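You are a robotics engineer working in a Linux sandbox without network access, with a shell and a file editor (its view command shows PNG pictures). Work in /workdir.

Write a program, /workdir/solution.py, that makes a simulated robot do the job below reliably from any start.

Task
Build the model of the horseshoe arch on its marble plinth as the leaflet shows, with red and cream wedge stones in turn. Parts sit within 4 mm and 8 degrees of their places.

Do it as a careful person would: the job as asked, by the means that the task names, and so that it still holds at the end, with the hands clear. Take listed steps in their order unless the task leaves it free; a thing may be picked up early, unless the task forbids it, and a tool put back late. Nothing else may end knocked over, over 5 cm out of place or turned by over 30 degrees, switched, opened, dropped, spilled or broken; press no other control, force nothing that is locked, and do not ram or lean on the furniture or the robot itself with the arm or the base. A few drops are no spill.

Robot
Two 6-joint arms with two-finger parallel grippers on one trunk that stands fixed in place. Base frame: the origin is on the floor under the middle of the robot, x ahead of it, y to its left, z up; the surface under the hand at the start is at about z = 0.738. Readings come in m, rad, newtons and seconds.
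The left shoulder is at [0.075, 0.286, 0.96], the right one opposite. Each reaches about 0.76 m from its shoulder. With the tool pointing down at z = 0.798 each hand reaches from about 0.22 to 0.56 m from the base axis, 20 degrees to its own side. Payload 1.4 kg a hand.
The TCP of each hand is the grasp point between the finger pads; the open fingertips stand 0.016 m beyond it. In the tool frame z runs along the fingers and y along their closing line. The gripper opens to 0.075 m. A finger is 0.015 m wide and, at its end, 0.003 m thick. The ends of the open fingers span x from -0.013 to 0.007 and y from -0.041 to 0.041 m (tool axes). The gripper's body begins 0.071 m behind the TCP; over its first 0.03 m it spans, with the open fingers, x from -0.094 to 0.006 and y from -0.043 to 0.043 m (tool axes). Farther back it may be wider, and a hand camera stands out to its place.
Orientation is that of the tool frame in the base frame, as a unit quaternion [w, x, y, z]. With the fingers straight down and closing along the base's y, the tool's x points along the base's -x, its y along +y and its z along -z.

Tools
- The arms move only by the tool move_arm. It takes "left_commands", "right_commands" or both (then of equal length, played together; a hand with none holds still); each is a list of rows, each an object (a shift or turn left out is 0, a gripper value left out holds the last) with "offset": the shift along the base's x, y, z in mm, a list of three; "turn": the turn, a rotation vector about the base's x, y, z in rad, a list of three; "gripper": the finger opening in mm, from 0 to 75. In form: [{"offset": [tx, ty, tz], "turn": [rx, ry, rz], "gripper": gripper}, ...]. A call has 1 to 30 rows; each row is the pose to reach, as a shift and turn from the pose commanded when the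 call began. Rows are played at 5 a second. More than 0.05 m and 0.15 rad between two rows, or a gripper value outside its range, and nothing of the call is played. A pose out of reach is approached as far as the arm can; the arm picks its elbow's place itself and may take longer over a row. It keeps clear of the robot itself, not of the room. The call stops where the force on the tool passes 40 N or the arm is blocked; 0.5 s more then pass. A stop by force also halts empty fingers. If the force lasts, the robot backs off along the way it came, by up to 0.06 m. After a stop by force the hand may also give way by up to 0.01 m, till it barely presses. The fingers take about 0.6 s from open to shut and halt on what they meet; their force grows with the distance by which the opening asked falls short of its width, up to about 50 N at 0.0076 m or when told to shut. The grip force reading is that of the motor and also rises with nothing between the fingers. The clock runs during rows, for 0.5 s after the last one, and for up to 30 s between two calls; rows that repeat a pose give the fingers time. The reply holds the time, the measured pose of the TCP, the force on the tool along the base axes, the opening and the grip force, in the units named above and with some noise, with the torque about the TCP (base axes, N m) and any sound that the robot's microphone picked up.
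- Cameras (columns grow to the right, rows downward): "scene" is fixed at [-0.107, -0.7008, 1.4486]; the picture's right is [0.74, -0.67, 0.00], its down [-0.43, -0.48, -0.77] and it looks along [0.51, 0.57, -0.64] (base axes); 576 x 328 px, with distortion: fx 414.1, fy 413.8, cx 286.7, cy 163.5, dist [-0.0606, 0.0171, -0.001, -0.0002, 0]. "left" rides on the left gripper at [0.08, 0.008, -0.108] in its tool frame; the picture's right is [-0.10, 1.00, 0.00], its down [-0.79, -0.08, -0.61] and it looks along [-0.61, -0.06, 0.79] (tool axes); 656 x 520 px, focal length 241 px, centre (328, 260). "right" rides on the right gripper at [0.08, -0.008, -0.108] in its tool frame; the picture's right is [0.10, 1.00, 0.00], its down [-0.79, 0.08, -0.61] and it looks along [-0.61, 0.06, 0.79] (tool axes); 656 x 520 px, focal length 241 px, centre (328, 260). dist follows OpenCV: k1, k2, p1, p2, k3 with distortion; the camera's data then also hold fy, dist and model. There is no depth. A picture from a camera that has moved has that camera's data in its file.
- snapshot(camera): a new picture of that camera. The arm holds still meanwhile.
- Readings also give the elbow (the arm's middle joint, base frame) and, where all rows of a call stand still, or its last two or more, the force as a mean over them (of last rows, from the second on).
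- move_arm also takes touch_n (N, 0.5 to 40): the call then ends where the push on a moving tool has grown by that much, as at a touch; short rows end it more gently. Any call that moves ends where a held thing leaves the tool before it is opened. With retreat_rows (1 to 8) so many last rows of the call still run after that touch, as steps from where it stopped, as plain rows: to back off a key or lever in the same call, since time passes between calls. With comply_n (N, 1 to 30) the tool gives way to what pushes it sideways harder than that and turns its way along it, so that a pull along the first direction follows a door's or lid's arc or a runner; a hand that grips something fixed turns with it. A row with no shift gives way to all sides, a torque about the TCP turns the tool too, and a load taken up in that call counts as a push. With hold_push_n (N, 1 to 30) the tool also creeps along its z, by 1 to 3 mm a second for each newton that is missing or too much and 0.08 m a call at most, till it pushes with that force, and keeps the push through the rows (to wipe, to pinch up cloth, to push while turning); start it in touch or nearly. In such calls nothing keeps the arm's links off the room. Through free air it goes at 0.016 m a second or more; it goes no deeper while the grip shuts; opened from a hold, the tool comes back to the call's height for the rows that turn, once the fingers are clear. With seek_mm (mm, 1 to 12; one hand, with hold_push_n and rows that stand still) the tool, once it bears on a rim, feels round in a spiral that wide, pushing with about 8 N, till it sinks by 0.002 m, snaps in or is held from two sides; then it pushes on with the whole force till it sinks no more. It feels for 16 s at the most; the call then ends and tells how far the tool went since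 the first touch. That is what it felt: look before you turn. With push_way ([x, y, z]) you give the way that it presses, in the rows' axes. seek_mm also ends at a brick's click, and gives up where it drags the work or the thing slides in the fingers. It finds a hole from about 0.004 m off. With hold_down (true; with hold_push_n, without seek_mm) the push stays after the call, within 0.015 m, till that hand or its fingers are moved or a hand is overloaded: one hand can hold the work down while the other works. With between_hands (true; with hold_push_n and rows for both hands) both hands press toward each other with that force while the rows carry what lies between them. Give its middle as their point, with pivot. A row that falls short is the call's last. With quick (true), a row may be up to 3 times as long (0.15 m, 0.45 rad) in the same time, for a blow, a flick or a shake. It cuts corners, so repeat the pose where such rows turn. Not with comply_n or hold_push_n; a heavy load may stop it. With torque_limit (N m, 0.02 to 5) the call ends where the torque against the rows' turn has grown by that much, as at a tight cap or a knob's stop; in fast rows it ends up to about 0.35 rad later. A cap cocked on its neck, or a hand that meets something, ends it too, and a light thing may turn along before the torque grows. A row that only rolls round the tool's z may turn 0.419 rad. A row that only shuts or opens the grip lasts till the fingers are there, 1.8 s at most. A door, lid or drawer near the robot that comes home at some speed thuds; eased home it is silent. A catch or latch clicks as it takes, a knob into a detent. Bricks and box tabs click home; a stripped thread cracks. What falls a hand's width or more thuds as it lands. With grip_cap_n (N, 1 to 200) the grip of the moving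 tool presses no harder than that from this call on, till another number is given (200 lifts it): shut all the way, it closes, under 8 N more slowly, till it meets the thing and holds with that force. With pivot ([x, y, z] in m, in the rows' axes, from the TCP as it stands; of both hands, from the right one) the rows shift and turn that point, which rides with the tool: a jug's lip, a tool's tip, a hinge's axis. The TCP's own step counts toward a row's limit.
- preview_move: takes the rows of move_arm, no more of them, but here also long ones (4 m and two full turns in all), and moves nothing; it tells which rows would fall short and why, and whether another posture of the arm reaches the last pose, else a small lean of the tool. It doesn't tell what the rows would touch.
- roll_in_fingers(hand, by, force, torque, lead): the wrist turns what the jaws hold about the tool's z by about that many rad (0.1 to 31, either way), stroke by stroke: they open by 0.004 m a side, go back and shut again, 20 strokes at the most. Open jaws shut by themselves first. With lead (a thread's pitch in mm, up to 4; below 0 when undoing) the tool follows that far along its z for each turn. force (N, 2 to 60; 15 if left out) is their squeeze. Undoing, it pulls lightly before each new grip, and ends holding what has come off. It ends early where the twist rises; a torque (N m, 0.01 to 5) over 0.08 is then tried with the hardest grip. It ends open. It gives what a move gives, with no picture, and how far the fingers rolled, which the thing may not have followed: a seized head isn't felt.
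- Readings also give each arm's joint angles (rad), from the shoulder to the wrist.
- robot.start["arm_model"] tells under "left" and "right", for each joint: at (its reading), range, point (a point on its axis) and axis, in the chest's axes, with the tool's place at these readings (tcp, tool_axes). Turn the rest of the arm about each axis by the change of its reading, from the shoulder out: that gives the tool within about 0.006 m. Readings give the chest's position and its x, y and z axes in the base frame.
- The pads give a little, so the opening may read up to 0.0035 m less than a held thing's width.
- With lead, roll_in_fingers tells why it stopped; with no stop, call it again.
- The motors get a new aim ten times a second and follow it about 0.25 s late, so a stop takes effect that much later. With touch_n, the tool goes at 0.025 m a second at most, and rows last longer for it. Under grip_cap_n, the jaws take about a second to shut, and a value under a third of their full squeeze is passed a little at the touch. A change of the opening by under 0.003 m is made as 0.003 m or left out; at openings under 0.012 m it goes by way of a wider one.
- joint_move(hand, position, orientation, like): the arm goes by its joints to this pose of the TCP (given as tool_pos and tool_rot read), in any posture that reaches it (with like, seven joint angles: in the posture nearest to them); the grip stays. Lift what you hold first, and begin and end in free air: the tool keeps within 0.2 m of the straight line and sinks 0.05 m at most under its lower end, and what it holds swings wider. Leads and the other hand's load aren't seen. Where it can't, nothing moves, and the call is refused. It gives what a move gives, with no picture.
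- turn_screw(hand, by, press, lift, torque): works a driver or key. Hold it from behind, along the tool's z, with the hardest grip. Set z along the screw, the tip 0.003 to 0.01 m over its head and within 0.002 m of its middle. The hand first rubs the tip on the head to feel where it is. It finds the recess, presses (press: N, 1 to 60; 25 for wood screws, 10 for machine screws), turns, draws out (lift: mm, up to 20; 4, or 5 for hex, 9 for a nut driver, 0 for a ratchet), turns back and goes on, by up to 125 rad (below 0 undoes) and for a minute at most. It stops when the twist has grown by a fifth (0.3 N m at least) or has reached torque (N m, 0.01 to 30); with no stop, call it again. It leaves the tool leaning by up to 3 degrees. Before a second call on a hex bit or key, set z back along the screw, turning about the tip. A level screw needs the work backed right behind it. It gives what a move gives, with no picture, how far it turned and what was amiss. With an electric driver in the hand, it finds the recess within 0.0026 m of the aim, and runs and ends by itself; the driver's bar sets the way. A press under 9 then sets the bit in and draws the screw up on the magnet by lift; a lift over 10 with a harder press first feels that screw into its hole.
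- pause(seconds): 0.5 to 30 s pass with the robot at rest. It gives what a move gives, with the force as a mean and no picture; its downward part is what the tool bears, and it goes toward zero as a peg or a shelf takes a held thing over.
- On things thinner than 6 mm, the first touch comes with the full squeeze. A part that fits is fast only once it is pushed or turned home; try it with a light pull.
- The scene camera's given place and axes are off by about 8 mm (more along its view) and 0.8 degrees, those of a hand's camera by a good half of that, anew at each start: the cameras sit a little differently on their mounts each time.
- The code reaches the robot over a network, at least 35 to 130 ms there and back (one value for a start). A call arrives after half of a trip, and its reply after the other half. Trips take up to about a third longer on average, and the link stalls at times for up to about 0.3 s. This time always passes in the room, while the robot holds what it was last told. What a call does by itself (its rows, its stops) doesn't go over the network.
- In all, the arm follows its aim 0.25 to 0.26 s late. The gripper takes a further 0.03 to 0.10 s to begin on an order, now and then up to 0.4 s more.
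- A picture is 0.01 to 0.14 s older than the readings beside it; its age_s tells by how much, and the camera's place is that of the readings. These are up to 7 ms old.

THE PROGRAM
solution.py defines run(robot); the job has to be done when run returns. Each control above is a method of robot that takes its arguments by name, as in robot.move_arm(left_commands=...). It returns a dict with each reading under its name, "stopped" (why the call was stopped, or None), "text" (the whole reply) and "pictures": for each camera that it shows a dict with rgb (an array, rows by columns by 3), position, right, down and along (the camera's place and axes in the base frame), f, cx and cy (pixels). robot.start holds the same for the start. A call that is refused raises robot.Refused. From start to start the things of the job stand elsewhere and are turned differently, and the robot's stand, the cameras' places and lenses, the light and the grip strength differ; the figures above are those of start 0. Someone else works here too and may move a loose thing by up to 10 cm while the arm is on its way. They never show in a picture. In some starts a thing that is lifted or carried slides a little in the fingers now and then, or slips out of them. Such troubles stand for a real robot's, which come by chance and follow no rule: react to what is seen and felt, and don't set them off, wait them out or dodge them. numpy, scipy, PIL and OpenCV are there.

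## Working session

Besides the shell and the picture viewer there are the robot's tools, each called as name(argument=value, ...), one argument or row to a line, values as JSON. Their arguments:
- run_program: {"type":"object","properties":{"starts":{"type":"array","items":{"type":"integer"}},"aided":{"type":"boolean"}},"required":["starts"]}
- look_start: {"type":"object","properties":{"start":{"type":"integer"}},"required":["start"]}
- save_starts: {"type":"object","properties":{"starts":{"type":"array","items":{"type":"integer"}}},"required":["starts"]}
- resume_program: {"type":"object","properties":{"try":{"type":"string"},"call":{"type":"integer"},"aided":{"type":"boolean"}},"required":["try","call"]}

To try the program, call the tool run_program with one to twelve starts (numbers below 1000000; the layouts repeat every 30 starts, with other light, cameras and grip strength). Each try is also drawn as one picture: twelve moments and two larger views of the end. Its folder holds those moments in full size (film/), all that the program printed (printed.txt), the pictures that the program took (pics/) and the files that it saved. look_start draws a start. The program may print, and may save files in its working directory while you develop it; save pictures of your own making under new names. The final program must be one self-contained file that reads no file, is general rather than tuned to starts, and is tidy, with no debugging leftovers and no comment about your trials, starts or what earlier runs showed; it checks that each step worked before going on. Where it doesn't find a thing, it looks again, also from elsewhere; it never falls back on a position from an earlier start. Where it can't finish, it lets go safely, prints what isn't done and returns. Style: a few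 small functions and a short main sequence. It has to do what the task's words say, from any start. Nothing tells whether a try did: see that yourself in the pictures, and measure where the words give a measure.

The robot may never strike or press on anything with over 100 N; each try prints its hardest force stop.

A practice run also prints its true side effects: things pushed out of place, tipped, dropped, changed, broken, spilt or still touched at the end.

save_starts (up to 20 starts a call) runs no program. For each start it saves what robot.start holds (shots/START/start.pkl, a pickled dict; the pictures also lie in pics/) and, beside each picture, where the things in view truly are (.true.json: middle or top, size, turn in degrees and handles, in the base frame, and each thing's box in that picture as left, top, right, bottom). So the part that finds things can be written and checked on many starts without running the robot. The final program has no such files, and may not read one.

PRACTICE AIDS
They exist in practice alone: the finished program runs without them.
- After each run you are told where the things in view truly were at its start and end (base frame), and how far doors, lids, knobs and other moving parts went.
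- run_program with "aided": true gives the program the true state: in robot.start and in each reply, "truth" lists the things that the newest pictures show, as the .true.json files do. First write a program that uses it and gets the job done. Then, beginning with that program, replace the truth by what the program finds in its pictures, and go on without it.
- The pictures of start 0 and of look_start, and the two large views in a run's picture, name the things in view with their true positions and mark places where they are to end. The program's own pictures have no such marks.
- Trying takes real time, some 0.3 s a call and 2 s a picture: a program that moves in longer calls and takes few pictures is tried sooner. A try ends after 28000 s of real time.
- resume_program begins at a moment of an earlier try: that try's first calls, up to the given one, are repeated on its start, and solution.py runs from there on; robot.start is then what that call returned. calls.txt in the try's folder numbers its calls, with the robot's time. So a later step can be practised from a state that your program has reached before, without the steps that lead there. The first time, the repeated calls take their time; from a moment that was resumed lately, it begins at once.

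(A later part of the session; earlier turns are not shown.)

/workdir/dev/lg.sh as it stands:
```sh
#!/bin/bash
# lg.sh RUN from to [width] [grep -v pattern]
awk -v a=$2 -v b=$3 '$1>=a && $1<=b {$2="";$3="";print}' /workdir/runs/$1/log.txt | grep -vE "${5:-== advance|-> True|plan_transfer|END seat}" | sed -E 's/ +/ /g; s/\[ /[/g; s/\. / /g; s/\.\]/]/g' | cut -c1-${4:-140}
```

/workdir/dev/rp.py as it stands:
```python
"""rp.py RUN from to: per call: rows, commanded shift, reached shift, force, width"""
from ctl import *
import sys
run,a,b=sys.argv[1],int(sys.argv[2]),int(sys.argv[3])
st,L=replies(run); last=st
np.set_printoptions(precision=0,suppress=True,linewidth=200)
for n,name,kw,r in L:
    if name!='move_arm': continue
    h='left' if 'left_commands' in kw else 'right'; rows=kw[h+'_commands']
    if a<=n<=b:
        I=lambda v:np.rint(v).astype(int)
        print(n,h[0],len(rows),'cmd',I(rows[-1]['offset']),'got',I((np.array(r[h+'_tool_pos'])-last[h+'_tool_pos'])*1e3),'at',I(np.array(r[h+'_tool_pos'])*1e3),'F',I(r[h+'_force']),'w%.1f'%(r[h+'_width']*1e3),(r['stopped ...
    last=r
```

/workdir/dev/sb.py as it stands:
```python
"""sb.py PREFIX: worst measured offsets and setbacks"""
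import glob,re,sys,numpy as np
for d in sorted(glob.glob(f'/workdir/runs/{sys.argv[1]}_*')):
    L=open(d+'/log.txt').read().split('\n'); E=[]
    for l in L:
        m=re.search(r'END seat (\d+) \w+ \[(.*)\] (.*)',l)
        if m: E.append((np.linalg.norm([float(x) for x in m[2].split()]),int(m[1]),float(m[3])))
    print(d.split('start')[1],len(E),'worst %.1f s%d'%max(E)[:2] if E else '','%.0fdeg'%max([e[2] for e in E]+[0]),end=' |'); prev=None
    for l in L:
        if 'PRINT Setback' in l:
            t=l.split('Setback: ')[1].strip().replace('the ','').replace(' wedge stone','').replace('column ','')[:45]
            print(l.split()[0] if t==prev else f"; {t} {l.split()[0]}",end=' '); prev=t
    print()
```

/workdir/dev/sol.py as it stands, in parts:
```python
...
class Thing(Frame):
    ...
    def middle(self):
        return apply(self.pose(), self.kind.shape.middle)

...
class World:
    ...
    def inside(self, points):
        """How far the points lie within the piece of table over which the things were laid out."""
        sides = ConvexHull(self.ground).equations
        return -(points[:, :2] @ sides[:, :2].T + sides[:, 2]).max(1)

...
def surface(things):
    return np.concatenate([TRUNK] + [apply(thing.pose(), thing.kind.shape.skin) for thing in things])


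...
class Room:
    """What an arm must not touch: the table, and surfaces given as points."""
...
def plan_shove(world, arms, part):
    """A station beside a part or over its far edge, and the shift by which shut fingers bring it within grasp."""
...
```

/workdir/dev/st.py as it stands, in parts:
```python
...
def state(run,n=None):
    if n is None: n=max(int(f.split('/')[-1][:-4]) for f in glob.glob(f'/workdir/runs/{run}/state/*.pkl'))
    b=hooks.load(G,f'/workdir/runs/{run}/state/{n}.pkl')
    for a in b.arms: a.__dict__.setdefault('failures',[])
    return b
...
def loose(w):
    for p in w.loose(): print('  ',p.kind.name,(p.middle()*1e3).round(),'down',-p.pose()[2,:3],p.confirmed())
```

run_program(
  starts=[312,313,314,315,316,317,318,319,320,321,322,323],
)

```text
start 312: the program ran to its end; ended at 1258 s after 581 calls; force stops 0; side effects: none; picture: runs/057_start312/film.png
truly, at the start (base frame, m): marble plinth middle [0.484, 0.04, 0.812], turned -85.0 degrees; column foot middle [0.367, 0.325, 0.74], turned 50.0 degrees; column shaft middle [0.488, 0.259, 0.767], turned -43.0 degrees; column capital middle [0.528, 0.338, 0.744], turned -137.0 degrees; springer block middle [0.654, 0.36, 0.75], turned -40.0 degrees; column foot middle [0.434, -0.343, 0.74], turned -101.0 degrees; column shaft middle [0.596, -0.113, 0.767], turned 47.0 degrees; column capital middle [0.511, -0.171, 0.744], turned 88.0 degrees; springer block middle [0.65, -0.306, 0.75], turned 42.0 degrees; tympanum panel middle [0.448, 0.424, 0.776], turned -97.0 degrees; red wedge stone middle [0.381, 0.226, 0.745], turned -72.0 degrees; cream wedge stone middle [0.432, -0.151, 0.745], turned -91.0 degrees; red wedge stone middle [0.629, 0.241,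 0.745], turned -70.0 degrees; cream wedge stone middle [0.418, -0.27, 0.745], turned -67.0 degrees; red wedge stone middle [0.379, -0.071, 0.745], turned -76.0 degrees; cream wedge stone middle [0.439, 0.229, 0.745], turned -91.0 degrees
truly, at the end (base frame, m): marble plinth middle [0.484, 0.04, 0.812], turned -85.0 degrees; column foot middle [0.478, 0.112, 0.762], turned 21.0 degrees; column shaft middle [0.478, 0.112, 0.805], turned -73.0 degrees; column capital middle [0.478, 0.112, 0.852], turned -168.0 degrees; springer block middle [0.49, -0.028, 0.882], turned -86.0 degrees; column foot middle [0.49, -0.032, 0.762], turned -84.0 degrees; column shaft middle [0.489, -0.032, 0.805], turned 66.0 degrees; column capital middle [0.49, -0.032, 0.852], turned 107.0 degrees; springer block middle [0.478, 0.108, 0.882], turned 95.0 degrees; tympanum panel middle [0.484, 0.04, 0.917], turned 95.0 degrees; red wedge stone middle [0.478, 0.114, 0.913], turned -85.0 degrees; cream wedge stone middle [0.481, 0.066, 0.969], turned 95.0 degrees; red wedge stone middle [0.484, 0.04, 0.974], turned 95.0 degrees; cream wedge stone middle [0.489, -0.024, 0.936], turned -85.0 degrees; red wedge stone middle [0.491, -0.035, 0.913], turned -85.0 degrees; cream wedge stone middle [0.486, 0.014, 0.969], turned 95.0 degrees
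4 setbacks; calls 581 pics 203 cpu 195 MB 272 real 1423; The arch is built.

start 313: the program ran to its end; ended at 1289 s after 596 calls; force stops 0; side effects: none; picture: runs/057_start313/film.png
truly, at the start (base frame, m): marble plinth middle [0.517, -0.072, 0.828], turned -85.0 degrees; column foot middle [0.638, 0.109, 0.756], turned -142.0 degrees; column shaft middle [0.546, 0.121, 0.783], turned 10.0 degrees; column capital middle [0.576, 0.301, 0.761], turned 172.0 degrees; springer block middle [0.65, 0.348, 0.766], turned 144.0 degrees; column foot middle [0.55, -0.258, 0.756], turned 20.0 degrees; column shaft middle [0.417, -0.418, 0.783], turned 126.0 degrees; column capital middle [0.65, -0.249, 0.761], turned 33.0 degrees; springer block middle [0.546, -0.45, 0.766], turned 109.0 degrees; tympanum panel middle [0.368, 0.309, 0.793], turned -146.0 degrees; red wedge stone middle [0.38, 0.123, 0.761], turned -60.0 degrees; cream wedge stone middle [0.499, -0.325, 0.761], turned -103.0 degrees; red wedge stone middle [0.587, 0.215, 0.761], turned -56.0 degrees; cream wedge stone middle [0.472, -0.249, 0.761], turned -59.0 degrees; red wedge stone middle [0.405, -0.156, 0.761], turned -57.0 degrees; cream wedge stone middle [0.491, 0.142, 0.761], turned -78.0 degrees
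truly, at the end (base frame, m): marble plinth middle [0.499, -0.055, 0.828], turned -94.0 degrees; column foot middle [0.504, 0.017, 0.778], turned -178.0 degrees; column shaft middle [0.503, 0.017, 0.821], turned -11.0 degrees; column capital middle [0.503, 0.017, 0.868], turned 127.0 degrees; springer block middle [0.504, 0.013, 0.898], turned 86.0 degrees; column foot middle [0.494, -0.127, 0.778], turned 48.0 degrees; column shaft middle [0.493, -0.127, 0.821], turned 170.0 degrees; column capital middle [0.494, -0.127, 0.868], turned 61.0 degrees; springer block middle [0.494, -0.123, 0.898], turned -94.0 degrees; tympanum panel middle [0.498, -0.054, 0.933], turned -94.0 degrees; red wedge stone middle [0.504, 0.02, 0.929], turned -93.0 degrees; cream wedge stone middle [0.493, -0.118, 0.953], turned -95.0 degrees; red wedge stone middle [0.495, -0.102, 0.973], turned 85.0 degrees; cream wedge stone middle [0.503, 0.01, 0.953], turned 86.0 degrees; red wedge stone middle [0.499, -0.054, 0.99], turned 85.0 degrees; cream wedge stone middle [0.5, -0.029, 0.985], turned 86.0 degrees
0 setbacks; calls 596 pics 204 cpu 184 MB 269 real 1533; The arch is built.

start 314: the program ran to its end; ended at 900 s after 416 calls; force stops 0; side effects: none; picture: runs/057_start314/film.png
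truly, at the start (base frame, m): marble plinth middle [0.499, -0.003, 0.827], turned -130.0 degrees; column foot middle [0.658, 0.335, 0.755], turned -80.0 degrees; column shaft middle [0.59, 0.241, 0.782], turned -42.0 degrees; column capital middle [0.658, 0.03, 0.759], turned -142.0 degrees; springer block middle [0.76, 0.379, 0.765], turned -39.0 degrees; column foot middle [0.564, -0.103, 0.755], turned 109.0 degrees; column shaft middle [0.427, 0.054, 0.782], turned 73.0 degrees; column capital middle [0.303, -0.263, 0.759], turned 77.0 degrees; springer block middle [0.389, -0.33, 0.765], turned 117.0 degrees; tympanum panel middle [0.75, 0.219, 0.791], turned -20.0 degrees; red wedge stone middle [0.485, 0.239, 0.759], turned -106.0 degrees; cream wedge stone middle [0.287, 0.007, 0.759], turned -124.0 degrees; red wedge stone middle [0.7, 0.116, 0.759], turned -127.0 degrees; cream wedge stone middle [0.341, -0.112, 0.759], turned -111.0 degrees; red wedge stone middle [0.391, 0.007, 0.759], turned -126.0 degrees; cream wedge stone middle [0.527, 0.161, 0.759], turned -132.0 degrees
truly, at the end (base frame, m): marble plinth middle [0.462, 0.016, 0.827], turned -151.0 degrees; column foot middle [0.524, 0.051, 0.777], turned -101.0 degrees; column shaft middle [0.525, 0.051, 0.82], turned -72.0 degrees; column capital middle [0.525, 0.051, 0.867], turned -117.0 degrees; springer block middle [0.522, 0.05, 0.897], turned 29.0 degrees; column foot middle [0.4, -0.018, 0.777], turned 131.0 degrees; column shaft middle [0.4, -0.019, 0.82], turned 55.0 degrees; column capital middle [0.399, -0.019, 0.867], turned 36.0 degrees; springer block middle [0.403, -0.017, 0.897], turned -151.0 degrees; tympanum panel middle [0.694, 0.272, 0.765], turned -62.0 degrees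; red wedge stone middle [0.485, 0.239, 0.759], turned -106.0 degrees; cream wedge stone middle [0.287, 0.007, 0.759], turned -124.0 degrees; red wedge stone middle [0.7, 0.116, 0.759], turned -127.0 degrees; cream wedge stone middle [0.341, -0.112, 0.759], turned -111.0 degrees; red wedge stone middle [0.429, -0.238, 0.759], turned -121.0 degrees; cream wedge stone middle [0.527, 0.161, 0.759], turned -132.0 degrees
4 setbacks; calls 416 pics 123 cpu 153 MB 558 real 1043; Not in place: tympanum panel, red wedge stone, red wedge stone, cream wedge stone, cream wedge stone, red wedge stone, red wedge stone, cream wedge stone, cream wedge stone, red wedge stone

start 315: the program ran to its end; ended at 1140 s after 532 calls; force stops 0; side effects: none; picture: runs/057_start315/film.png
truly, at the start (base frame, m): marble plinth middle [0.458, 0.083, 0.826], turned -92.0 degrees; column foot middle [0.568, 0.014, 0.754], turned 1.0 degrees; column shaft middle [0.444, 0.284, 0.781], turned -168.0 degrees; column capital middle [0.602, 0.363, 0.758], turned 88.0 degrees; springer block middle [0.327, 0.411, 0.764], turned 85.0 degrees; column foot middle [0.345, 0.19, 0.754], turned 59.0 degrees; column shaft middle [0.454, -0.109, 0.781], turned 175.0 degrees; column capital middle [0.338, -0.297, 0.758], turned -51.0 degrees; springer block middle [0.47, -0.312, 0.764], turned 104.0 degrees; tympanum panel middle [0.567, 0.151, 0.791], turned 96.0 degrees; red wedge stone middle [0.335, 0.336, 0.759], turned -101.0 degrees; cream wedge stone middle [0.322, -0.038, 0.759], turned -71.0 degrees; red wedge stone middle [0.499, 0.388, 0.759], turned -62.0 degrees; cream wedge stone middle [0.408, -0.197, 0.759], turned -88.0 degrees; red wedge stone middle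 [0.302, 0.068, 0.759], turned -108.0 degrees; cream wedge stone middle [0.386, 0.3, 0.759], turned -91.0 degrees
truly, at the end (base frame, m): marble plinth middle [0.458, 0.083, 0.826], turned -92.0 degrees; column foot middle [0.455, 0.011, 0.776], turned -32.0 degrees; column shaft middle [0.461, 0.155, 0.819], turned 157.0 degrees; column capital middle [0.46, 0.155, 0.866], turned 66.0 degrees; springer block middle [0.46, 0.151, 0.896], turned 89.0 degrees; column foot middle [0.461, 0.155, 0.776], turned 84.0 degrees; column shaft middle [0.456, 0.011, 0.819], turned -162.0 degrees; column capital middle [0.456, 0.011, 0.866], turned 61.0 degrees; springer block middle [0.456, 0.015, 0.896], turned -93.0 degrees; tympanum panel middle [0.458, 0.082, 0.931], turned 88.0 degrees; red wedge stone middle [0.462, 0.156, 0.927], turned -92.0 degrees; cream wedge stone middle [0.461, 0.146, 0.951], turned 88.0 degrees; red wedge stone middle [0.456, 0.035, 0.97], turned 88.0 degrees; cream wedge stone middle [0.459, 0.108, 0.983], turned 88.0 degrees; red wedge stone middle [0.455, 0.009, 0.927], turned -92.0 degrees; cream wedge stone middle [0.456, 0.018, 0.951], turned 88.0 degrees
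0 setbacks; calls 532 pics 185 cpu 149 MB 240 real 1302; The arch is built.

start 316: the program ran to its end; ended at 1157 s after 541 calls; force stops 0; side effects: none; picture: runs/057_start316/film.png
truly, at the start (base frame, m): marble plinth middle [0.49, -0.047, 0.824], turned -89.0 degrees; column foot middle [0.59, 0.289, 0.752], turned -127.0 degrees; column shaft middle [0.641, 0.401, 0.779], turned -39.0 degrees; column capital middle [0.621, 0.026, 0.756], turned -26.0 degrees; springer block middle [0.475, 0.288, 0.762], turned 173.0 degrees; column foot middle [0.613, -0.159, 0.752], turned 127.0 degrees; column shaft middle [0.34, -0.323, 0.779], turned 121.0 degrees; column capital middle [0.411, -0.463, 0.756], turned -99.0 degrees; springer block middle [0.708, -0.326, 0.762], turned -140.0 degrees; tympanum panel middle [0.384, 0.244, 0.789], turned 75.0 degrees; red wedge stone middle [0.364, 0.093, 0.757], turned -64.0 degrees; cream wedge stone middle [0.453, -0.264, 0.757], turned -100.0 degrees; red wedge stone middle [0.619, 0.212, 0.757], turned -61.0 degrees; cream wedge stone middle [0.409, -0.351, 0.757], turned -99.0 degrees; red wedge stone middle [0.377, -0.102, 0.757], turned -83.0 degrees; cream wedge stone middle [0.511, 0.174, 0.757], turned -109.0 degrees
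truly, at the end (base frame, m): marble plinth middle [0.49, -0.047, 0.824], turned -89.0 degrees; column foot middle [0.489, 0.025, 0.774], turned -172.0 degrees; column shaft middle [0.489, 0.025, 0.817], turned -78.0 degrees; column capital middle [0.489, 0.026, 0.864], turned -30.0 degrees; springer block middle [0.489, 0.021, 0.894], turned 91.0 degrees; column foot middle [0.491, -0.119, 0.774], turned 129.0 degrees; column shaft middle [0.491, -0.119, 0.817], turned 78.0 degrees; column capital middle [0.491, -0.119, 0.864], turned -50.0 degrees; springer block middle [0.491, -0.115, 0.894], turned -89.0 degrees; tympanum panel middle [0.49, -0.047, 0.929], turned 91.0 degrees; red wedge stone middle [0.489, 0.027, 0.925], turned -90.0 degrees; cream wedge stone middle [0.49, -0.111, 0.949], turned -89.0 degrees; red wedge stone middle [0.49, -0.095, 0.968], turned 91.0 degrees; cream wedge stone middle [0.49, -0.021, 0.981], turned 90.0 degrees; red wedge stone middle [0.49, -0.121, 0.925], turned -89.0 degrees; cream wedge stone middle [0.49, -0.073, 0.981], turned 91.0 degrees
2 setbacks; calls 541 pics 191 cpu 191 MB 269 real 1342; The arch is built.

start 317: the program ran to its end; ended at 432 s after 196 calls; force stops 0; side effects: none; picture: runs/057_start317/film.png
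truly, at the start (base frame, m): marble plinth middle [0.583, 0.015, 0.829], turned 83.0 degrees; column foot middle [0.679, 0.044, 0.757], turned 171.0 degrees; column shaft middle [0.744, 0.372, 0.784], turned -96.0 degrees; column capital middle [0.636, 0.28, 0.762], turned 6.0 degrees; springer block middle [0.726, 0.451, 0.767], turned -11.0 degrees; column foot middle [0.793, -0.294, 0.757], turned 124.0 degrees; column shaft middle [0.631, -0.16, 0.784], turned -5.0 degrees; column capital middle [0.438, -0.372, 0.762], turned -148.0 degrees; springer block middle [0.546, -0.435, 0.767], turned -23.0 degrees; tympanum panel middle [0.534, 0.465, 0.794], turned -165.0 degrees; red wedge stone middle [0.526, 0.276, 0.762], turned -85.0 degrees; cream wedge stone middle [0.569, -0.191, 0.762], turned -108.0 degrees; red wedge stone middle [0.653, 0.206, 0.762], turned -122.0 degrees; cream wedge stone middle [0.481, -0.289, 0.762], turned -103.0 degrees; red wedge stone middle [0.463, -0.021, 0.762], turned -64.0 degrees; cream wedge stone middle [0.523, 0.2, 0.762], turned -122.0 degrees
truly, at the end (base frame, m): marble plinth middle [0.475, 0.033, 0.829], turned 83.0 degrees; column foot middle [0.483, 0.104, 0.779], turned -164.0 degrees; column shaft middle [0.744, 0.372, 0.784], turned -96.0 degrees; column capital middle [0.636, 0.28, 0.762], turned 6.0 degrees; springer block middle [0.726, 0.451, 0.767], turned -11.0 degrees; column foot middle [0.793, -0.294, 0.757], turned 124.0 degrees; column shaft middle [0.631, -0.16, 0.784], turned -5.0 degrees; column capital middle [0.438, -0.372, 0.762], turned -148.0 degrees; springer block middle [0.546, -0.435, 0.767], turned -23.0 degrees; tympanum panel middle [0.534, 0.465, 0.794], turned -165.0 degrees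; red wedge stone middle [0.526, 0.276, 0.762], turned -85.0 degrees; cream wedge stone middle [0.569, -0.191, 0.762], turned -108.0 degrees; red wedge stone middle [0.653, 0.206, 0.762], turned -122.0 degrees; cream wedge stone middle [0.481, -0.289, 0.762], turned -103.0 degrees; red wedge stone middle [0.648, 0.38, 0.762], turned -1.0 degrees; cream wedge stone middle [0.523, 0.2, 0.762], turned -122.0 degrees
1 setbacks; calls 196 pics 48 cpu 62 MB 356 real 467; Not in place: column foot, column shaft, column shaft, column capital, column capital, springer block, springer block, tympanum panel, red wedge stone, red wedge stone, cream wedge stone, cream wedge stone, red wedge stone, red wedge stone, cream wedge stone, cream wedge stone, red wedge stone

start 318: the program ran to its end; ended at 1263 s after 597 calls; force stops 0; side effects: none; picture: runs/057_start318/film.png
truly, at the start (base frame, m): marble plinth middle [0.459, -0.007, 0.815], turned -99.0 degrees; column foot middle [0.58, 0.029, 0.743], turned 165.0 degrees; column shaft middle [0.553, -0.119, 0.77], turned 130.0 degrees; column capital middle [0.551, 0.378, 0.747], turned 1.0 degrees; springer block middle [0.736, 0.256, 0.753], turned 142.0 degrees; column foot middle [0.566, -0.282, 0.743], turned -88.0 degrees; column shaft middle [0.605, -0.216, 0.77], turned -23.0 degrees; column capital middle [0.526, -0.438, 0.747], turned 33.0 degrees; springer block middle [0.471, -0.223, 0.753], turned 104.0 degrees; tympanum panel middle [0.426, 0.305, 0.78], turned 18.0 degrees; red wedge stone middle [0.321, 0.182, 0.748], turned -94.0 degrees; cream wedge stone middle [0.322, -0.132, 0.748], turned -116.0 degrees; red wedge stone middle [0.532, 0.227, 0.748], turned -92.0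 degrees; cream wedge stone middle [0.49, -0.336, 0.748], turned -129.0 degrees; red wedge stone middle [0.317, -0.064, 0.748], turned -94.0 degrees; cream wedge stone middle [0.389, 0.193, 0.748], turned -67.0 degrees
truly, at the end (base frame, m): marble plinth middle [0.459, -0.007, 0.815], turned -99.0 degrees; column foot middle [0.47, 0.064, 0.765], turned -176.0 degrees; column shaft middle [0.449, -0.078, 0.808], turned 124.0 degrees; column capital middle [0.47, 0.064, 0.855], turned -23.0 degrees; springer block middle [0.449, -0.074, 0.885], turned -98.0 degrees; column foot middle [0.449, -0.078, 0.765], turned 154.0 degrees; column shaft middle [0.47, 0.064, 0.808], turned -32.0 degrees; column capital middle [0.448, -0.078, 0.855], turned 80.0 degrees; springer block middle [0.469, 0.06, 0.885], turned 80.0 degrees; tympanum panel middle [0.459, -0.008, 0.92], turned -99.0 degrees; red wedge stone middle [0.47, 0.066, 0.916], turned -98.0 degrees; cream wedge stone middle [0.455, -0.033, 0.972], turned -98.0 degrees; red wedge stone middle [0.452, -0.055, 0.959], turned 82.0 degrees; cream wedge stone middle [0.449, -0.071, 0.939], turned -98.0 degrees; red wedge stone middle [0.448, -0.082, 0.916], turned -98.0 degrees; cream wedge stone middle [0.462, 0.018, 0.972], turned 81.0 degrees
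3 setbacks; calls 597 pics 218 cpu 162 MB 286 real 1583; The arch is built.

start 319: the program ran to its end; ended at 1134 s after 547 calls; force stops 0; side effects: none; picture: runs/057_start319/film.png
truly, at the start (base frame, m): marble plinth middle [0.47, 0.053, 0.816], turned -82.0 degrees; column foot middle [0.435, 0.401, 0.744], turned -45.0 degrees; column shaft middle [0.569, 0.147, 0.771], turned 94.0 degrees; column capital middle [0.327, 0.364, 0.749], turned 33.0 degrees; springer block middle [0.54, 0.404, 0.754], turned 6.0 degrees; column foot middle [0.378, -0.314, 0.744], turned -42.0 degrees; column shaft middle [0.591, -0.257, 0.771], turned 165.0 degrees; column capital middle [0.365, -0.086, 0.749], turned -125.0 degrees; springer block middle [0.71, -0.139, 0.754], turned 0.0 degrees; tympanum panel middle [0.686, 0.51, 0.781], turned -40.0 degrees; red wedge stone middle [0.35, 0.208, 0.749], turned -102.0 degrees; cream wedge stone middle [0.512, -0.178, 0.749], turned -75.0 degrees; red wedge stone middle [0.529, 0.346, 0.749], turned -101.0 degrees; cream wedge stone middle [0.412, -0.217, 0.749], turned -99.0 degrees; red wedge stone middle [0.359, 0.009, 0.749], turned -73.0 degrees; cream wedge stone middle [0.451, 0.261, 0.749], turned -93.0 degrees
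truly, at the end (base frame, m): marble plinth middle [0.47, 0.053, 0.816], turned -82.0 degrees; column foot middle [0.459, 0.125, 0.766], turned -82.0 degrees; column shaft middle [0.46, 0.125, 0.809], turned 83.0 degrees; column capital middle [0.459, 0.125, 0.856], turned 67.0 degrees; springer block middle [0.479, -0.014, 0.886], turned -82.0 degrees; column foot middle [0.48, -0.018, 0.766], turned -33.0 degrees; column shaft middle [0.48, -0.018, 0.809], turned -167.0 degrees; column capital middle [0.479, -0.018, 0.856], turned -122.0 degrees; springer block middle [0.46, 0.121, 0.886], turned 98.0 degrees; tympanum panel middle [0.47, 0.053, 0.921], turned -82.0 degrees; red wedge stone middle [0.459, 0.126, 0.917], turned -82.0 degrees; cream wedge stone middle [0.465, 0.079, 0.973], turned 98.0 degrees; red wedge stone middle [0.47, 0.054, 0.978], turned 99.0 degrees; cream wedge stone middle [0.474, 0.028, 0.973], turned 98.0 degrees; red wedge stone middle [0.476, 0.006, 0.961], turned -82.0 degrees; cream wedge stone middle [0.46, 0.117, 0.941], turned -82.0 degrees
0 setbacks; calls 547 pics 194 cpu 145 MB 283 real 1374; The arch is built.

start 320: the program ran to its end; ended at 1192 s after 575 calls; force stops 0; side effects: none; picture: runs/057_start320/film.png
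truly, at the start (base frame, m): marble plinth middle [0.474, -0.055, 0.823], turned -94.0 degrees; column foot middle [0.288, -0.106, 0.751], turned -61.0 degrees; column shaft middle [0.491, 0.166, 0.778], turned 149.0 degrees; column capital middle [0.456, 0.353, 0.755], turned 163.0 degrees; springer block middle [0.445, 0.425, 0.761], turned -152.0 degrees; column foot middle [0.289, -0.418, 0.751], turned -165.0 degrees; column shaft middle [0.379, -0.167, 0.778], turned 2.0 degrees; column capital middle [0.433, -0.412, 0.755], turned 7.0 degrees; springer block middle [0.596, -0.456, 0.761], turned -18.0 degrees; tympanum panel middle [0.39, 0.212, 0.788], turned -2.0 degrees; red wedge stone middle [0.338, 0.106, 0.756], turned -99.0 degrees; cream wedge stone middle [0.393, -0.25, 0.756], turned -65.0 degrees; red wedge stone middle [0.591, 0.202, 0.756], turned -62.0 degrees; cream wedge stone middle [0.366, -0.334, 0.756], turned -116.0 degrees; red wedge stone middle [0.353, -0.087, 0.756], turned -82.0 degrees; cream wedge stone middle [0.395, 0.084, 0.756], turned -89.0 degrees
truly, at the end (base frame, m): marble plinth middle [0.474, -0.055, 0.823], turned -94.0 degrees; column foot middle [0.478, 0.017, 0.773], turned -67.0 degrees; column shaft middle [0.479, 0.018, 0.816], turned 135.0 degrees; column capital middle [0.478, 0.018, 0.863], turned 170.0 degrees; springer block middle [0.478, 0.013, 0.893], turned 86.0 degrees; column foot middle [0.469, -0.126, 0.773], turned -138.0 degrees; column shaft middle [0.469, -0.126, 0.816], turned 12.0 degrees; column capital middle [0.469, -0.127, 0.863], turned 47.0 degrees; springer block middle [0.469, -0.122, 0.893], turned -93.0 degrees; tympanum panel middle [0.473, -0.055, 0.928], turned -93.0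 degrees; red wedge stone middle [0.476, 0.019, 0.924], turned -93.0 degrees; cream wedge stone middle [0.476, 0.01, 0.948], turned 87.0 degrees; red wedge stone middle [0.473, -0.055, 0.985], turned -95.0 degrees; cream wedge stone middle [0.47, -0.12, 0.948], turned -93.0 degrees; red wedge stone middle [0.47, -0.103, 0.967], turned -93.0 degrees; cream wedge stone middle [0.471, -0.08, 0.98], turned 87.0 degrees
0 setbacks; calls 575 pics 207 cpu 153 MB 288 real 1427; The arch is built.

start 321: the program ran to its end; ended at 1197 s after 564 calls; force stops 0; side effects: none; picture: runs/057_start321/film.png
truly, at the start (base frame, m): marble plinth middle [0.496, -0.044, 0.811], turned -101.0 degrees; column foot middle [0.416, 0.283, 0.739], turned -69.0 degrees; column shaft middle [0.526, 0.35, 0.766], turned -64.0 degrees; column capital middle [0.429, 0.183, 0.743], turned -64.0 degrees; springer block middle [0.713, 0.264, 0.749], turned -145.0 degrees; column foot middle [0.37, -0.399, 0.739], turned -61.0 degrees; column shaft middle [0.591, -0.063, 0.766], turned -122.0 degrees; column capital middle [0.633, -0.336, 0.743], turned -171.0 degrees; springer block middle [0.474, -0.29, 0.749], turned 59.0 degrees; tympanum panel middle [0.533, 0.288, 0.776], turned 173.0 degrees; red wedge stone middle [0.34, 0.152, 0.744], turned -100.0 degrees; cream wedge stone middle [0.417, -0.24, 0.744], turned -104.0 degrees; red wedge stone middle [0.582, 0.222, 0.744], turned -89.0 degrees; cream wedge stone middle [0.456, -0.398, 0.744], turned -124.0 degrees; red wedge stone middle [0.34, -0.099, 0.744], turned -94.0 degrees; cream wedge stone middle [0.4, 0.105, 0.744], turned -126.0 degrees
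truly, at the end (base frame, m): marble plinth middle [0.496, -0.044, 0.811], turned -101.0 degrees; column foot middle [0.511, 0.027, 0.761], turned 54.0 degrees; column shaft middle [0.51, 0.027, 0.804], turned -65.0 degrees; column capital middle [0.51, 0.027, 0.851], turned -68.0 degrees; springer block middle [0.483, -0.111, 0.881], turned -101.0 degrees; column foot middle [0.482, -0.115, 0.761], turned -165.0 degrees; column shaft middle [0.482, -0.115, 0.804], turned -105.0 degrees; column capital middle [0.483, -0.115, 0.851], turned -150.0 degrees; springer block middle [0.509, 0.022, 0.881], turned 79.0 degrees; tympanum panel middle [0.496, -0.044, 0.916], turned 79.0 degrees; red wedge stone middle [0.509, 0.029, 0.912], turned -100.0 degrees; cream wedge stone middle [0.483, -0.107, 0.936], turned -101.0 degrees; red wedge stone middle [0.487, -0.091, 0.955], turned -101.0 degrees; cream wedge stone middle [0.5, -0.019, 0.968], turned 79.0 degrees; red wedge stone middle [0.482, -0.116, 0.912], turned -101.0 degrees; cream wedge stone middle [0.491, -0.069, 0.968], turned 79.0 degrees
2 setbacks; calls 564 pics 198 cpu 169 MB 272 real 1367; The arch is built.

start 322: the program ran to its end; ended at 726 s after 317 calls; force stops 0; side effects: none; picture: runs/057_start322/film.png
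truly, at the start (base frame, m): marble plinth middle [0.626, 0.005, 0.829], turned -86.0 degrees; column foot middle [0.755, 0.135, 0.757], turned -124.0 degrees; column shaft middle [0.625, 0.485, 0.784], turned -159.0 degrees; column capital middle [0.777, 0.429, 0.761], turned 61.0 degrees; springer block middle [0.618, 0.359, 0.767], turned 2.0 degrees; column foot middle [0.753, 0.003, 0.757], turned -14.0 degrees; column shaft middle [0.816, -0.258, 0.784], turned -137.0 degrees; column capital middle [0.624, -0.358, 0.761], turned 91.0 degrees; springer block middle [0.739, -0.371, 0.767], turned 2.0 degrees; tympanum panel middle [0.514, 0.312, 0.794], turned -116.0 degrees; red wedge stone middle [0.485, 0.1, 0.762], turned -83.0 degrees; cream wedge stone middle [0.618, -0.221, 0.762], turned -85.0 degrees; red wedge stone middle [0.678, 0.273, 0.762], turned -58.0 degrees; cream wedge stone middle [0.672, -0.184, 0.762], turned -93.0 degrees; red wedge stone middle [0.508, -0.092, 0.762], turned -117.0 degrees; cream wedge stone middle [0.639, 0.196, 0.762], turned -98.0 degrees
truly, at the end (base frame, m): marble plinth middle [0.487, -0.002, 0.829], turned -87.0 degrees; column foot middle [0.483, 0.07, 0.779], turned -137.0 degrees; column shaft middle [0.625, 0.485, 0.784], turned -159.0 degrees; column capital middle [0.753, 0.437, 0.761], turned 60.0 degrees; springer block middle [0.618, 0.359, 0.767], turned 2.0 degrees; column foot middle [0.753, 0.003, 0.757], turned -14.0 degrees; column shaft middle [0.816, -0.258, 0.784], turned -137.0 degrees; column capital middle [0.624, -0.358, 0.761], turned 91.0 degrees; springer block middle [0.739, -0.371, 0.767], turned 2.0 degrees; tympanum panel middle [0.514, 0.312, 0.794], turned -116.0 degrees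; red wedge stone middle [0.579, 0.26, 0.762], turned 1.0 degrees; cream wedge stone middle [0.618, -0.221, 0.762], turned -85.0 degrees; red wedge stone middle [0.678, 0.273, 0.762], turned -58.0 degrees; cream wedge stone middle [0.672, -0.184, 0.762], turned -93.0 degrees; red wedge stone middle [0.551, -0.182, 0.762], turned -179.0 degrees; cream wedge stone middle [0.639, 0.196, 0.762], turned -98.0 degrees
4 setbacks; calls 317 pics 86 cpu 119 MB 601 real 743; Not in place: column foot, column shaft, column shaft, column capital, column capital, springer block, springer block, tympanum panel, red wedge stone, red wedge stone, cream wedge stone, cream wedge stone, red wedge stone, red wedge stone, cream wedge stone, cream wedge stone, red wedge stone

start 323: the program ran to its end; ended at 1138 s after 527 calls; force stops 0; side effects: none; picture: runs/057_start323/film.png
truly, at the start (base frame, m): marble plinth middle [0.458, 0.052, 0.818], turned -90.0 degrees; column foot middle [0.35, 0.177, 0.746], turned -170.0 degrees; column shaft middle [0.548, 0.119, 0.773], turned 108.0 degrees; column capital middle [0.232, 0.393, 0.75], turned 74.0 degrees; springer block middle [0.54, 0.412, 0.756], turned 134.0 degrees; column foot middle [0.489, -0.138, 0.746], turned -86.0 degrees; column shaft middle [0.482, -0.31, 0.773], turned 77.0 degrees; column capital middle [0.329, -0.091, 0.75], turned -59.0 degrees; springer block middle [0.546, -0.325, 0.756], turned -57.0 degrees; tympanum panel middle [0.379, 0.36, 0.782], turned -170.0 degrees; red wedge stone middle [0.289, 0.272, 0.751], turned -93.0 degrees; cream wedge stone middle [0.392, -0.169, 0.751], turned -69.0 degrees; red wedge stone middle [0.49, 0.242, 0.751], turned -54.0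 degrees; cream wedge stone middle [0.291, -0.25, 0.751], turned -75.0 degrees; red wedge stone middle [0.295, 0.011, 0.751], turned -85.0 degrees; cream wedge stone middle [0.358, 0.261, 0.751], turned -127.0 degrees
truly, at the end (base frame, m): marble plinth middle [0.458, 0.052, 0.818], turned -90.0 degrees; column foot middle [0.457, 0.124, 0.768], turned -6.0 degrees; column shaft middle [0.458, 0.124, 0.811], turned 117.0 degrees; column capital middle [0.458, -0.02, 0.858], turned 74.0 degrees; springer block middle [0.457, 0.12, 0.888], turned 90.0 degrees; column foot middle [0.457, -0.021, 0.768], turned 140.0 degrees; column shaft middle [0.457, -0.021, 0.811], turned 115.0 degrees; column capital middle [0.458, 0.124, 0.858], turned -30.0 degrees; springer block middle [0.457, -0.016, 0.888], turned -90.0 degrees; tympanum panel middle [0.457, 0.051, 0.922], turned 90.0 degrees; red wedge stone middle [0.456, 0.124, 0.919], turned -90.0 degrees; cream wedge stone middle [0.456, 0.025, 0.975], turned 90.0 degrees; red wedge stone middle [0.456, 0.003, 0.962], turned 90.0 degrees; cream wedge stone middle [0.456, 0.076, 0.975], turned 90.0 degrees; red wedge stone middle [0.456, -0.022, 0.919], turned -90.0 degrees; cream wedge stone middle [0.456, -0.013, 0.942], turned 90.0 degrees
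0 setbacks; calls 527 pics 183 cpu 173 MB 270 real 1306; The arch is built.
```

```bash
cd /workdir/dev; python sb.py 057
```

```text
312 18 worst 1.7 s10 1deg |; capital slid in fingers 183 ; springer block slipped out of fingers 237 ; red slipped out of fingers 517 ; red is not where it was 526 
313 18 worst 2.1 s9 1deg |
314 8 worst 0.9 s0 0deg |; plinth was moved 69 ; springer block was not between fingers 323 ; springer block had to be shoved 346 ; tympanum panel slipped out of fingers 409 
315 18 worst 1.4 s14 1deg |
316 18 worst 2.0 s11 2deg |; foot slipped out of fingers 30 ; cream is not where it was 454 
317 1 worst 0.6 s1 0deg |
318 18 worst 2.3 s16 2deg |; hand does not get to its place 38 ; shaft slid in fingers 139 ; cream slipped out of fingers 531 
319 18 worst 1.8 s10 1deg |
320 18 worst 2.4 s10 1deg |
321 18 worst 1.3 s10 1deg |; red does not show where it was 501 511 
322 1 worst 0.3 s1 0deg |; capital had to be shoved 249 ; foot had to be shoved 266 ; hand does not get to its place 274 
323 18 worst 2.2 s14 1deg |
```

```bash
cd /workdir/dev; export OMP_NUM_THREADS=1; ./lg.sh 057_start314 385 416 190 look_at; python rp.py 057_start314 402 410 | cut -c1-170; cat > t30.py <<'E'
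from st import *
for run in sys.argv[1:]:
  b=state(run); w=b.world
  for part in w.loose():
    r=min(norm(a.socket[:2,3]-part.middle()[:2]) for a in b.arms)
    if r>0.68:
        t=time.time(); st,sh=plan_shove(w,b.arms,part)
        print(run,part.kind.name,(part.middle()*1e3).round(),'r %.3f'%r,'inside %.3f'%w.inside(part.middle()[None])[0],'leaf %.3f'%Room(surface([w.leaflet])).tree.query(part.middle())[0],st and (st.kind.name,st.costs.min(),sh*1e3),'%.0fs'%(time.time()-t))
E
python t30.py 057_start317 057_start322
```

```text
385 pic113 r off [0.9 0.4 1.9] [6 -3 0] w29.9 n18 mar 0.84/0.2 spr 0.82/0.8 cap 0.68/0.9 load [-0.2 -0.1 0.3 -2.4 4.2 -3.6]
385 advance_to right [0 0 20] [0 0 1000] 0.0035
387 pic114 r off [0.5 0.2 -2.6] [-1 6 1] w29.9 n18 mar 0.79/0.2 spr 0.80/0.8 cap 0.65/0.7 load [-0.2 -0.1 0.3 -2.6 5.3 -3.5]
387 -> True
387 advance_to right [0 0 1] [0 0 1000] 0.0025
390 pic115 r off [0.5 0.9 -0.9] [-0 1 1] w29.9 n18 mar 0.77/0.2 spr 0.75/0.8 cap 0.56/0.5 load [-0.2 -0 0.3 -2.7 6.2 -3.2]
390 -> True
395 pic116 r off [0.7 0.3 -1.6] [4 -2 1] w44.0 n18 mar 0.83/0.1 spr 0.63/1.0 cap 0.70/0.4
395 inspect [springer[409 -15] springer[527 52]] [right]
397 pic117 r off [2.6 -0.6 -4.3] [-6 9 -3] w44.0 n18 mar 0.68/0.3 spr 0.82/1.0 cap 0.57/0.5
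397 arch s6[0.4,0.3,-0.,]0m82 s7[-0.2,-0.3,0.,]1m65
397 == advance
397 plan_transfer [left right] [tympanum[754 223]] [seat8]
397 -> [[St(tympanum [754 223 738]) St(tympanum [468 18 878])] [49]]
397 pick St(tympanum [754 223 738]) 49 left tilt 66 grip [0 -0 58] w37 cost 2.2 q [3 69 61 -13 74 -5]
400 pic118 l off [-1.9 4.1 4.7] [-0 1 9] w50.8 n18 tym 0.86/0.8 red 0.71/0.8
403 pic119 l off [-0.8 0.7 0.4] [-0 -0 5] w50.8 n18 tym 0.82/1.0 red 0.76/1.0
406 pic120 l off [-2 1.1 -6.8] [1 3 0] w37.0 n18 tym 0.82/0.9 red 0.67/0.9 load [-0.2 -0 0.2 -2.8 -2.8 -3.6]
406 == advance
406 plan_transfer [left right] [tympanum[753 224]] [seat8]
406 -> [[St(tympanum [753 224 771]) St(tympanum [468 18 878])] [180]]
406 place St(tympanum [468 18 878]) 180 left tilt 66 grip [0.8 -0 58.3] w37 cost 3.7 q [51 37 76 49 153 71]
409 forget tympanum[699 227]
409 !! SETBACK the tympanum panel slipped out of the fingers
409 PRINT Setback: the tympanum panel slipped out of the fingers
409 == advance
411 pic121 l off [0.3 1.6 -4.1] [2 -1 -2] w50.6 n18 mar 0.78/0.1 spr 0.73/0.4 cap 0.59/0.4
413 pic122 l off [-1.1 -0.9 0.7] [10 -3 0] w50.6 n18 mar 0.77/0.2 red 0.86/0.3 tym 0.82/1.0
413 inspect [springer[410 -16] springer[528 52]]
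415 pic123 l off [1.8 2.2 -1.8] [1 0 6] w50.6 n18 mar 0.67/0.4 spr 0.81/1.0 cap 0.61/0.5
415 arch s6[0.3,-0.,,0.2]0m77 s7[-0.4,-0.1,-0.2]0m81
415 plan_transfer [left right] [tympanum[699 275]] [seat8]
415 -> [[] []]
415 free tympanum[699 275]
415 make_room tympanum[699 275]
415 blockers [left right] tympanum[699 275]
415 -> []
415 -> False
415 shove tympanum[699 275]
415 -> False
415 -> False
416 PRINT Not in place: tympanum panel, red wedge stone, red wedge stone, cream wedge stone, cream wedge stone, red wedge stone, red wedge stone, cream wedge stone, cream wedge stone, red we
416 END seat 0 foot [-0.4 -0.8 0.3] 0.3
416 END seat 1 foot [0.6 -0.6 0.3] 0.4
416 END seat 2 shaft [-0.1 0.3 0.1] 0.1
416 END seat 3 shaft [0 -0.3 -0.1] 0.2
416 END seat 4 capital [0.2 0.1 0.2] 0.1
416 END seat 5 capital [-0 -0.1 0.1] 0.1
416 END seat 6 springer [0.3 -0 0.2] 0.1
416 END seat 7 springer [-0.4 -0.1 -0.2] 0.1
402 l 20 cmd [  0   0 -40] got [  1  -1 -40] at [742 223 807] F [ 9  0 -2] w50.8  
404 l 3 cmd [0 0 0] got [ 0 -1 -1] at [742 222 806] F [0 0 0] w37.0  
405 l 7 cmd [ 9 -1 63] got [-1  2 34] at [741 224 840] F [ 1  0 -4] w37.0  
407 l 20 cmd [-292 -206  135] got [-55   5 190] at [ 686  229 1030] F [-9  1 -3] w2.0 stopped in row 6 (left hand): the held thing left the tool; the commanded pose is no
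409 l 1 cmd [0 0 0] got [0 0 0] at [ 686  228 1030] F [ 0  0 -1] w50.6  
410 l 8 cmd [-129   13  -74] got [-129   13  -78] at [557 241 952] F [ 1  1 -2] w50.6  
057_start317 column shaft [743. 380. 773.] r 0.688 inside -0.001 leaf 0.185 ('floor beside a part', np.float32(14.839163), array([ -0., -38.,   0.])) 2s
057_start317 red wedge stone [ 727. -155.  751.] r 0.682 inside 0.060 leaf 0.041 ('far top edge of a part', np.float32(5.8416348), array([-104.7, -104.7,    0. ])) 8s
057_start317 column foot [ 799. -287.  746.] r 0.739 inside -0.000 leaf 0.072 None 1s
057_start317 springer block [724. 459. 756.] r 0.682 inside -0.000 leaf 0.264 ('far top edge of a part', np.float32(5.3803096), array([-35.1, -14.5,   0. ])) 3s
057_start322 column foot [749.  -8. 746.] r 0.749 inside 0.049 leaf 0.052 None 3s
057_start322 column shaft [ 809. -271.  773.] r 0.750 inside -0.001 leaf 0.047 None 1s
057_start322 springer block [ 745. -383.  756.] r 0.690 inside -0.001 leaf 0.168 ('far top edge of a part', np.float32(5.512591), array([-26.9,  26.9,   0. ])) 2s
057_start322 column capital [757. 426. 750.] r 0.708 inside 0.002 leaf 0.235 ('far top edge of a part', np.float32(6.267976), array([-35.1, -14.5,   0. ])) 2s
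```

```bash
cd /workdir; ls; ls dev dev/src; wc -l dev/src/*; cat dev/cfg.json; ls runs | tail -30
```

```text
dev
pics
runs
shots
solution.py
start0
tmp
dev:
__pycache__
ba.py
base.py
build.py
cams.py
cams2.py
cams3.py
cams4.py
cams5.py
cams6.py
cfg.json
cfg0.json
cols.py
ctl.py
ctl2.py
dith.py
dry.py
e1.py
e30.py
e31.py
ed.py
ends.py
fing.py
fing2.py
fitcams.py
fold.py
geo.py
hook.py
hooks.py
kin.py
kin2.py
lg.sh
low.py
low2.py
m2.py
mont.py
oor.py
res.py
res2.py
rp.py
rs.py
sb.py
sc.py
shifts.py
shr.py
slips.py
sol.py
src
st.py
t1.py
t17.py
t2.py
t26.py
t27.py
t28.py
t29.py
t3.py
t30.py
t4.py
t5.py
t6.py
t63.py
t69.py
t71.py
t77.py
t81.py
t83.py
tall.sh
tb.py
tin.py
tin2.py
tl.py
tmap.py
tmem.py
tp.py
tp2.py
tplan.py
tr.py
tr2.py
ts.py
tt.py
txt.py
x1.py

dev/src:
10_geometry.py
20_parts.py
30_belief.py
40_finding.py
50_planning.py
60_acting.py
   161 dev/src/10_geometry.py
   255 dev/src/20_parts.py
   291 dev/src/30_belief.py
   396 dev/src/40_finding.py
   402 dev/src/50_planning.py
   688 dev/src/60_acting.py
  2193 total
{"max_time": 4500, "trace": ["survey", "look_at", "inspect", "pick", "place", "advance_to", "push_home", "set_aside", "make_room", "pull_rod", "draw_plinth_near", "fetch_shut_in", "shove", "raise_panel", "free", "push_plinth", "push"]}051_start25
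051_start65
052_start25
053_start25
054_start25
055_start25
056_start300
056_start301
056_start302
056_start303
056_start304
056_start305
056_start306
056_start307
056_start308
056_start309
056_start310
056_start311
057_start312
057_start313
057_start314
057_start315
057_start316
057_start317
057_start318
057_start319
057_start320
057_start321
057_start322
057_start323
```

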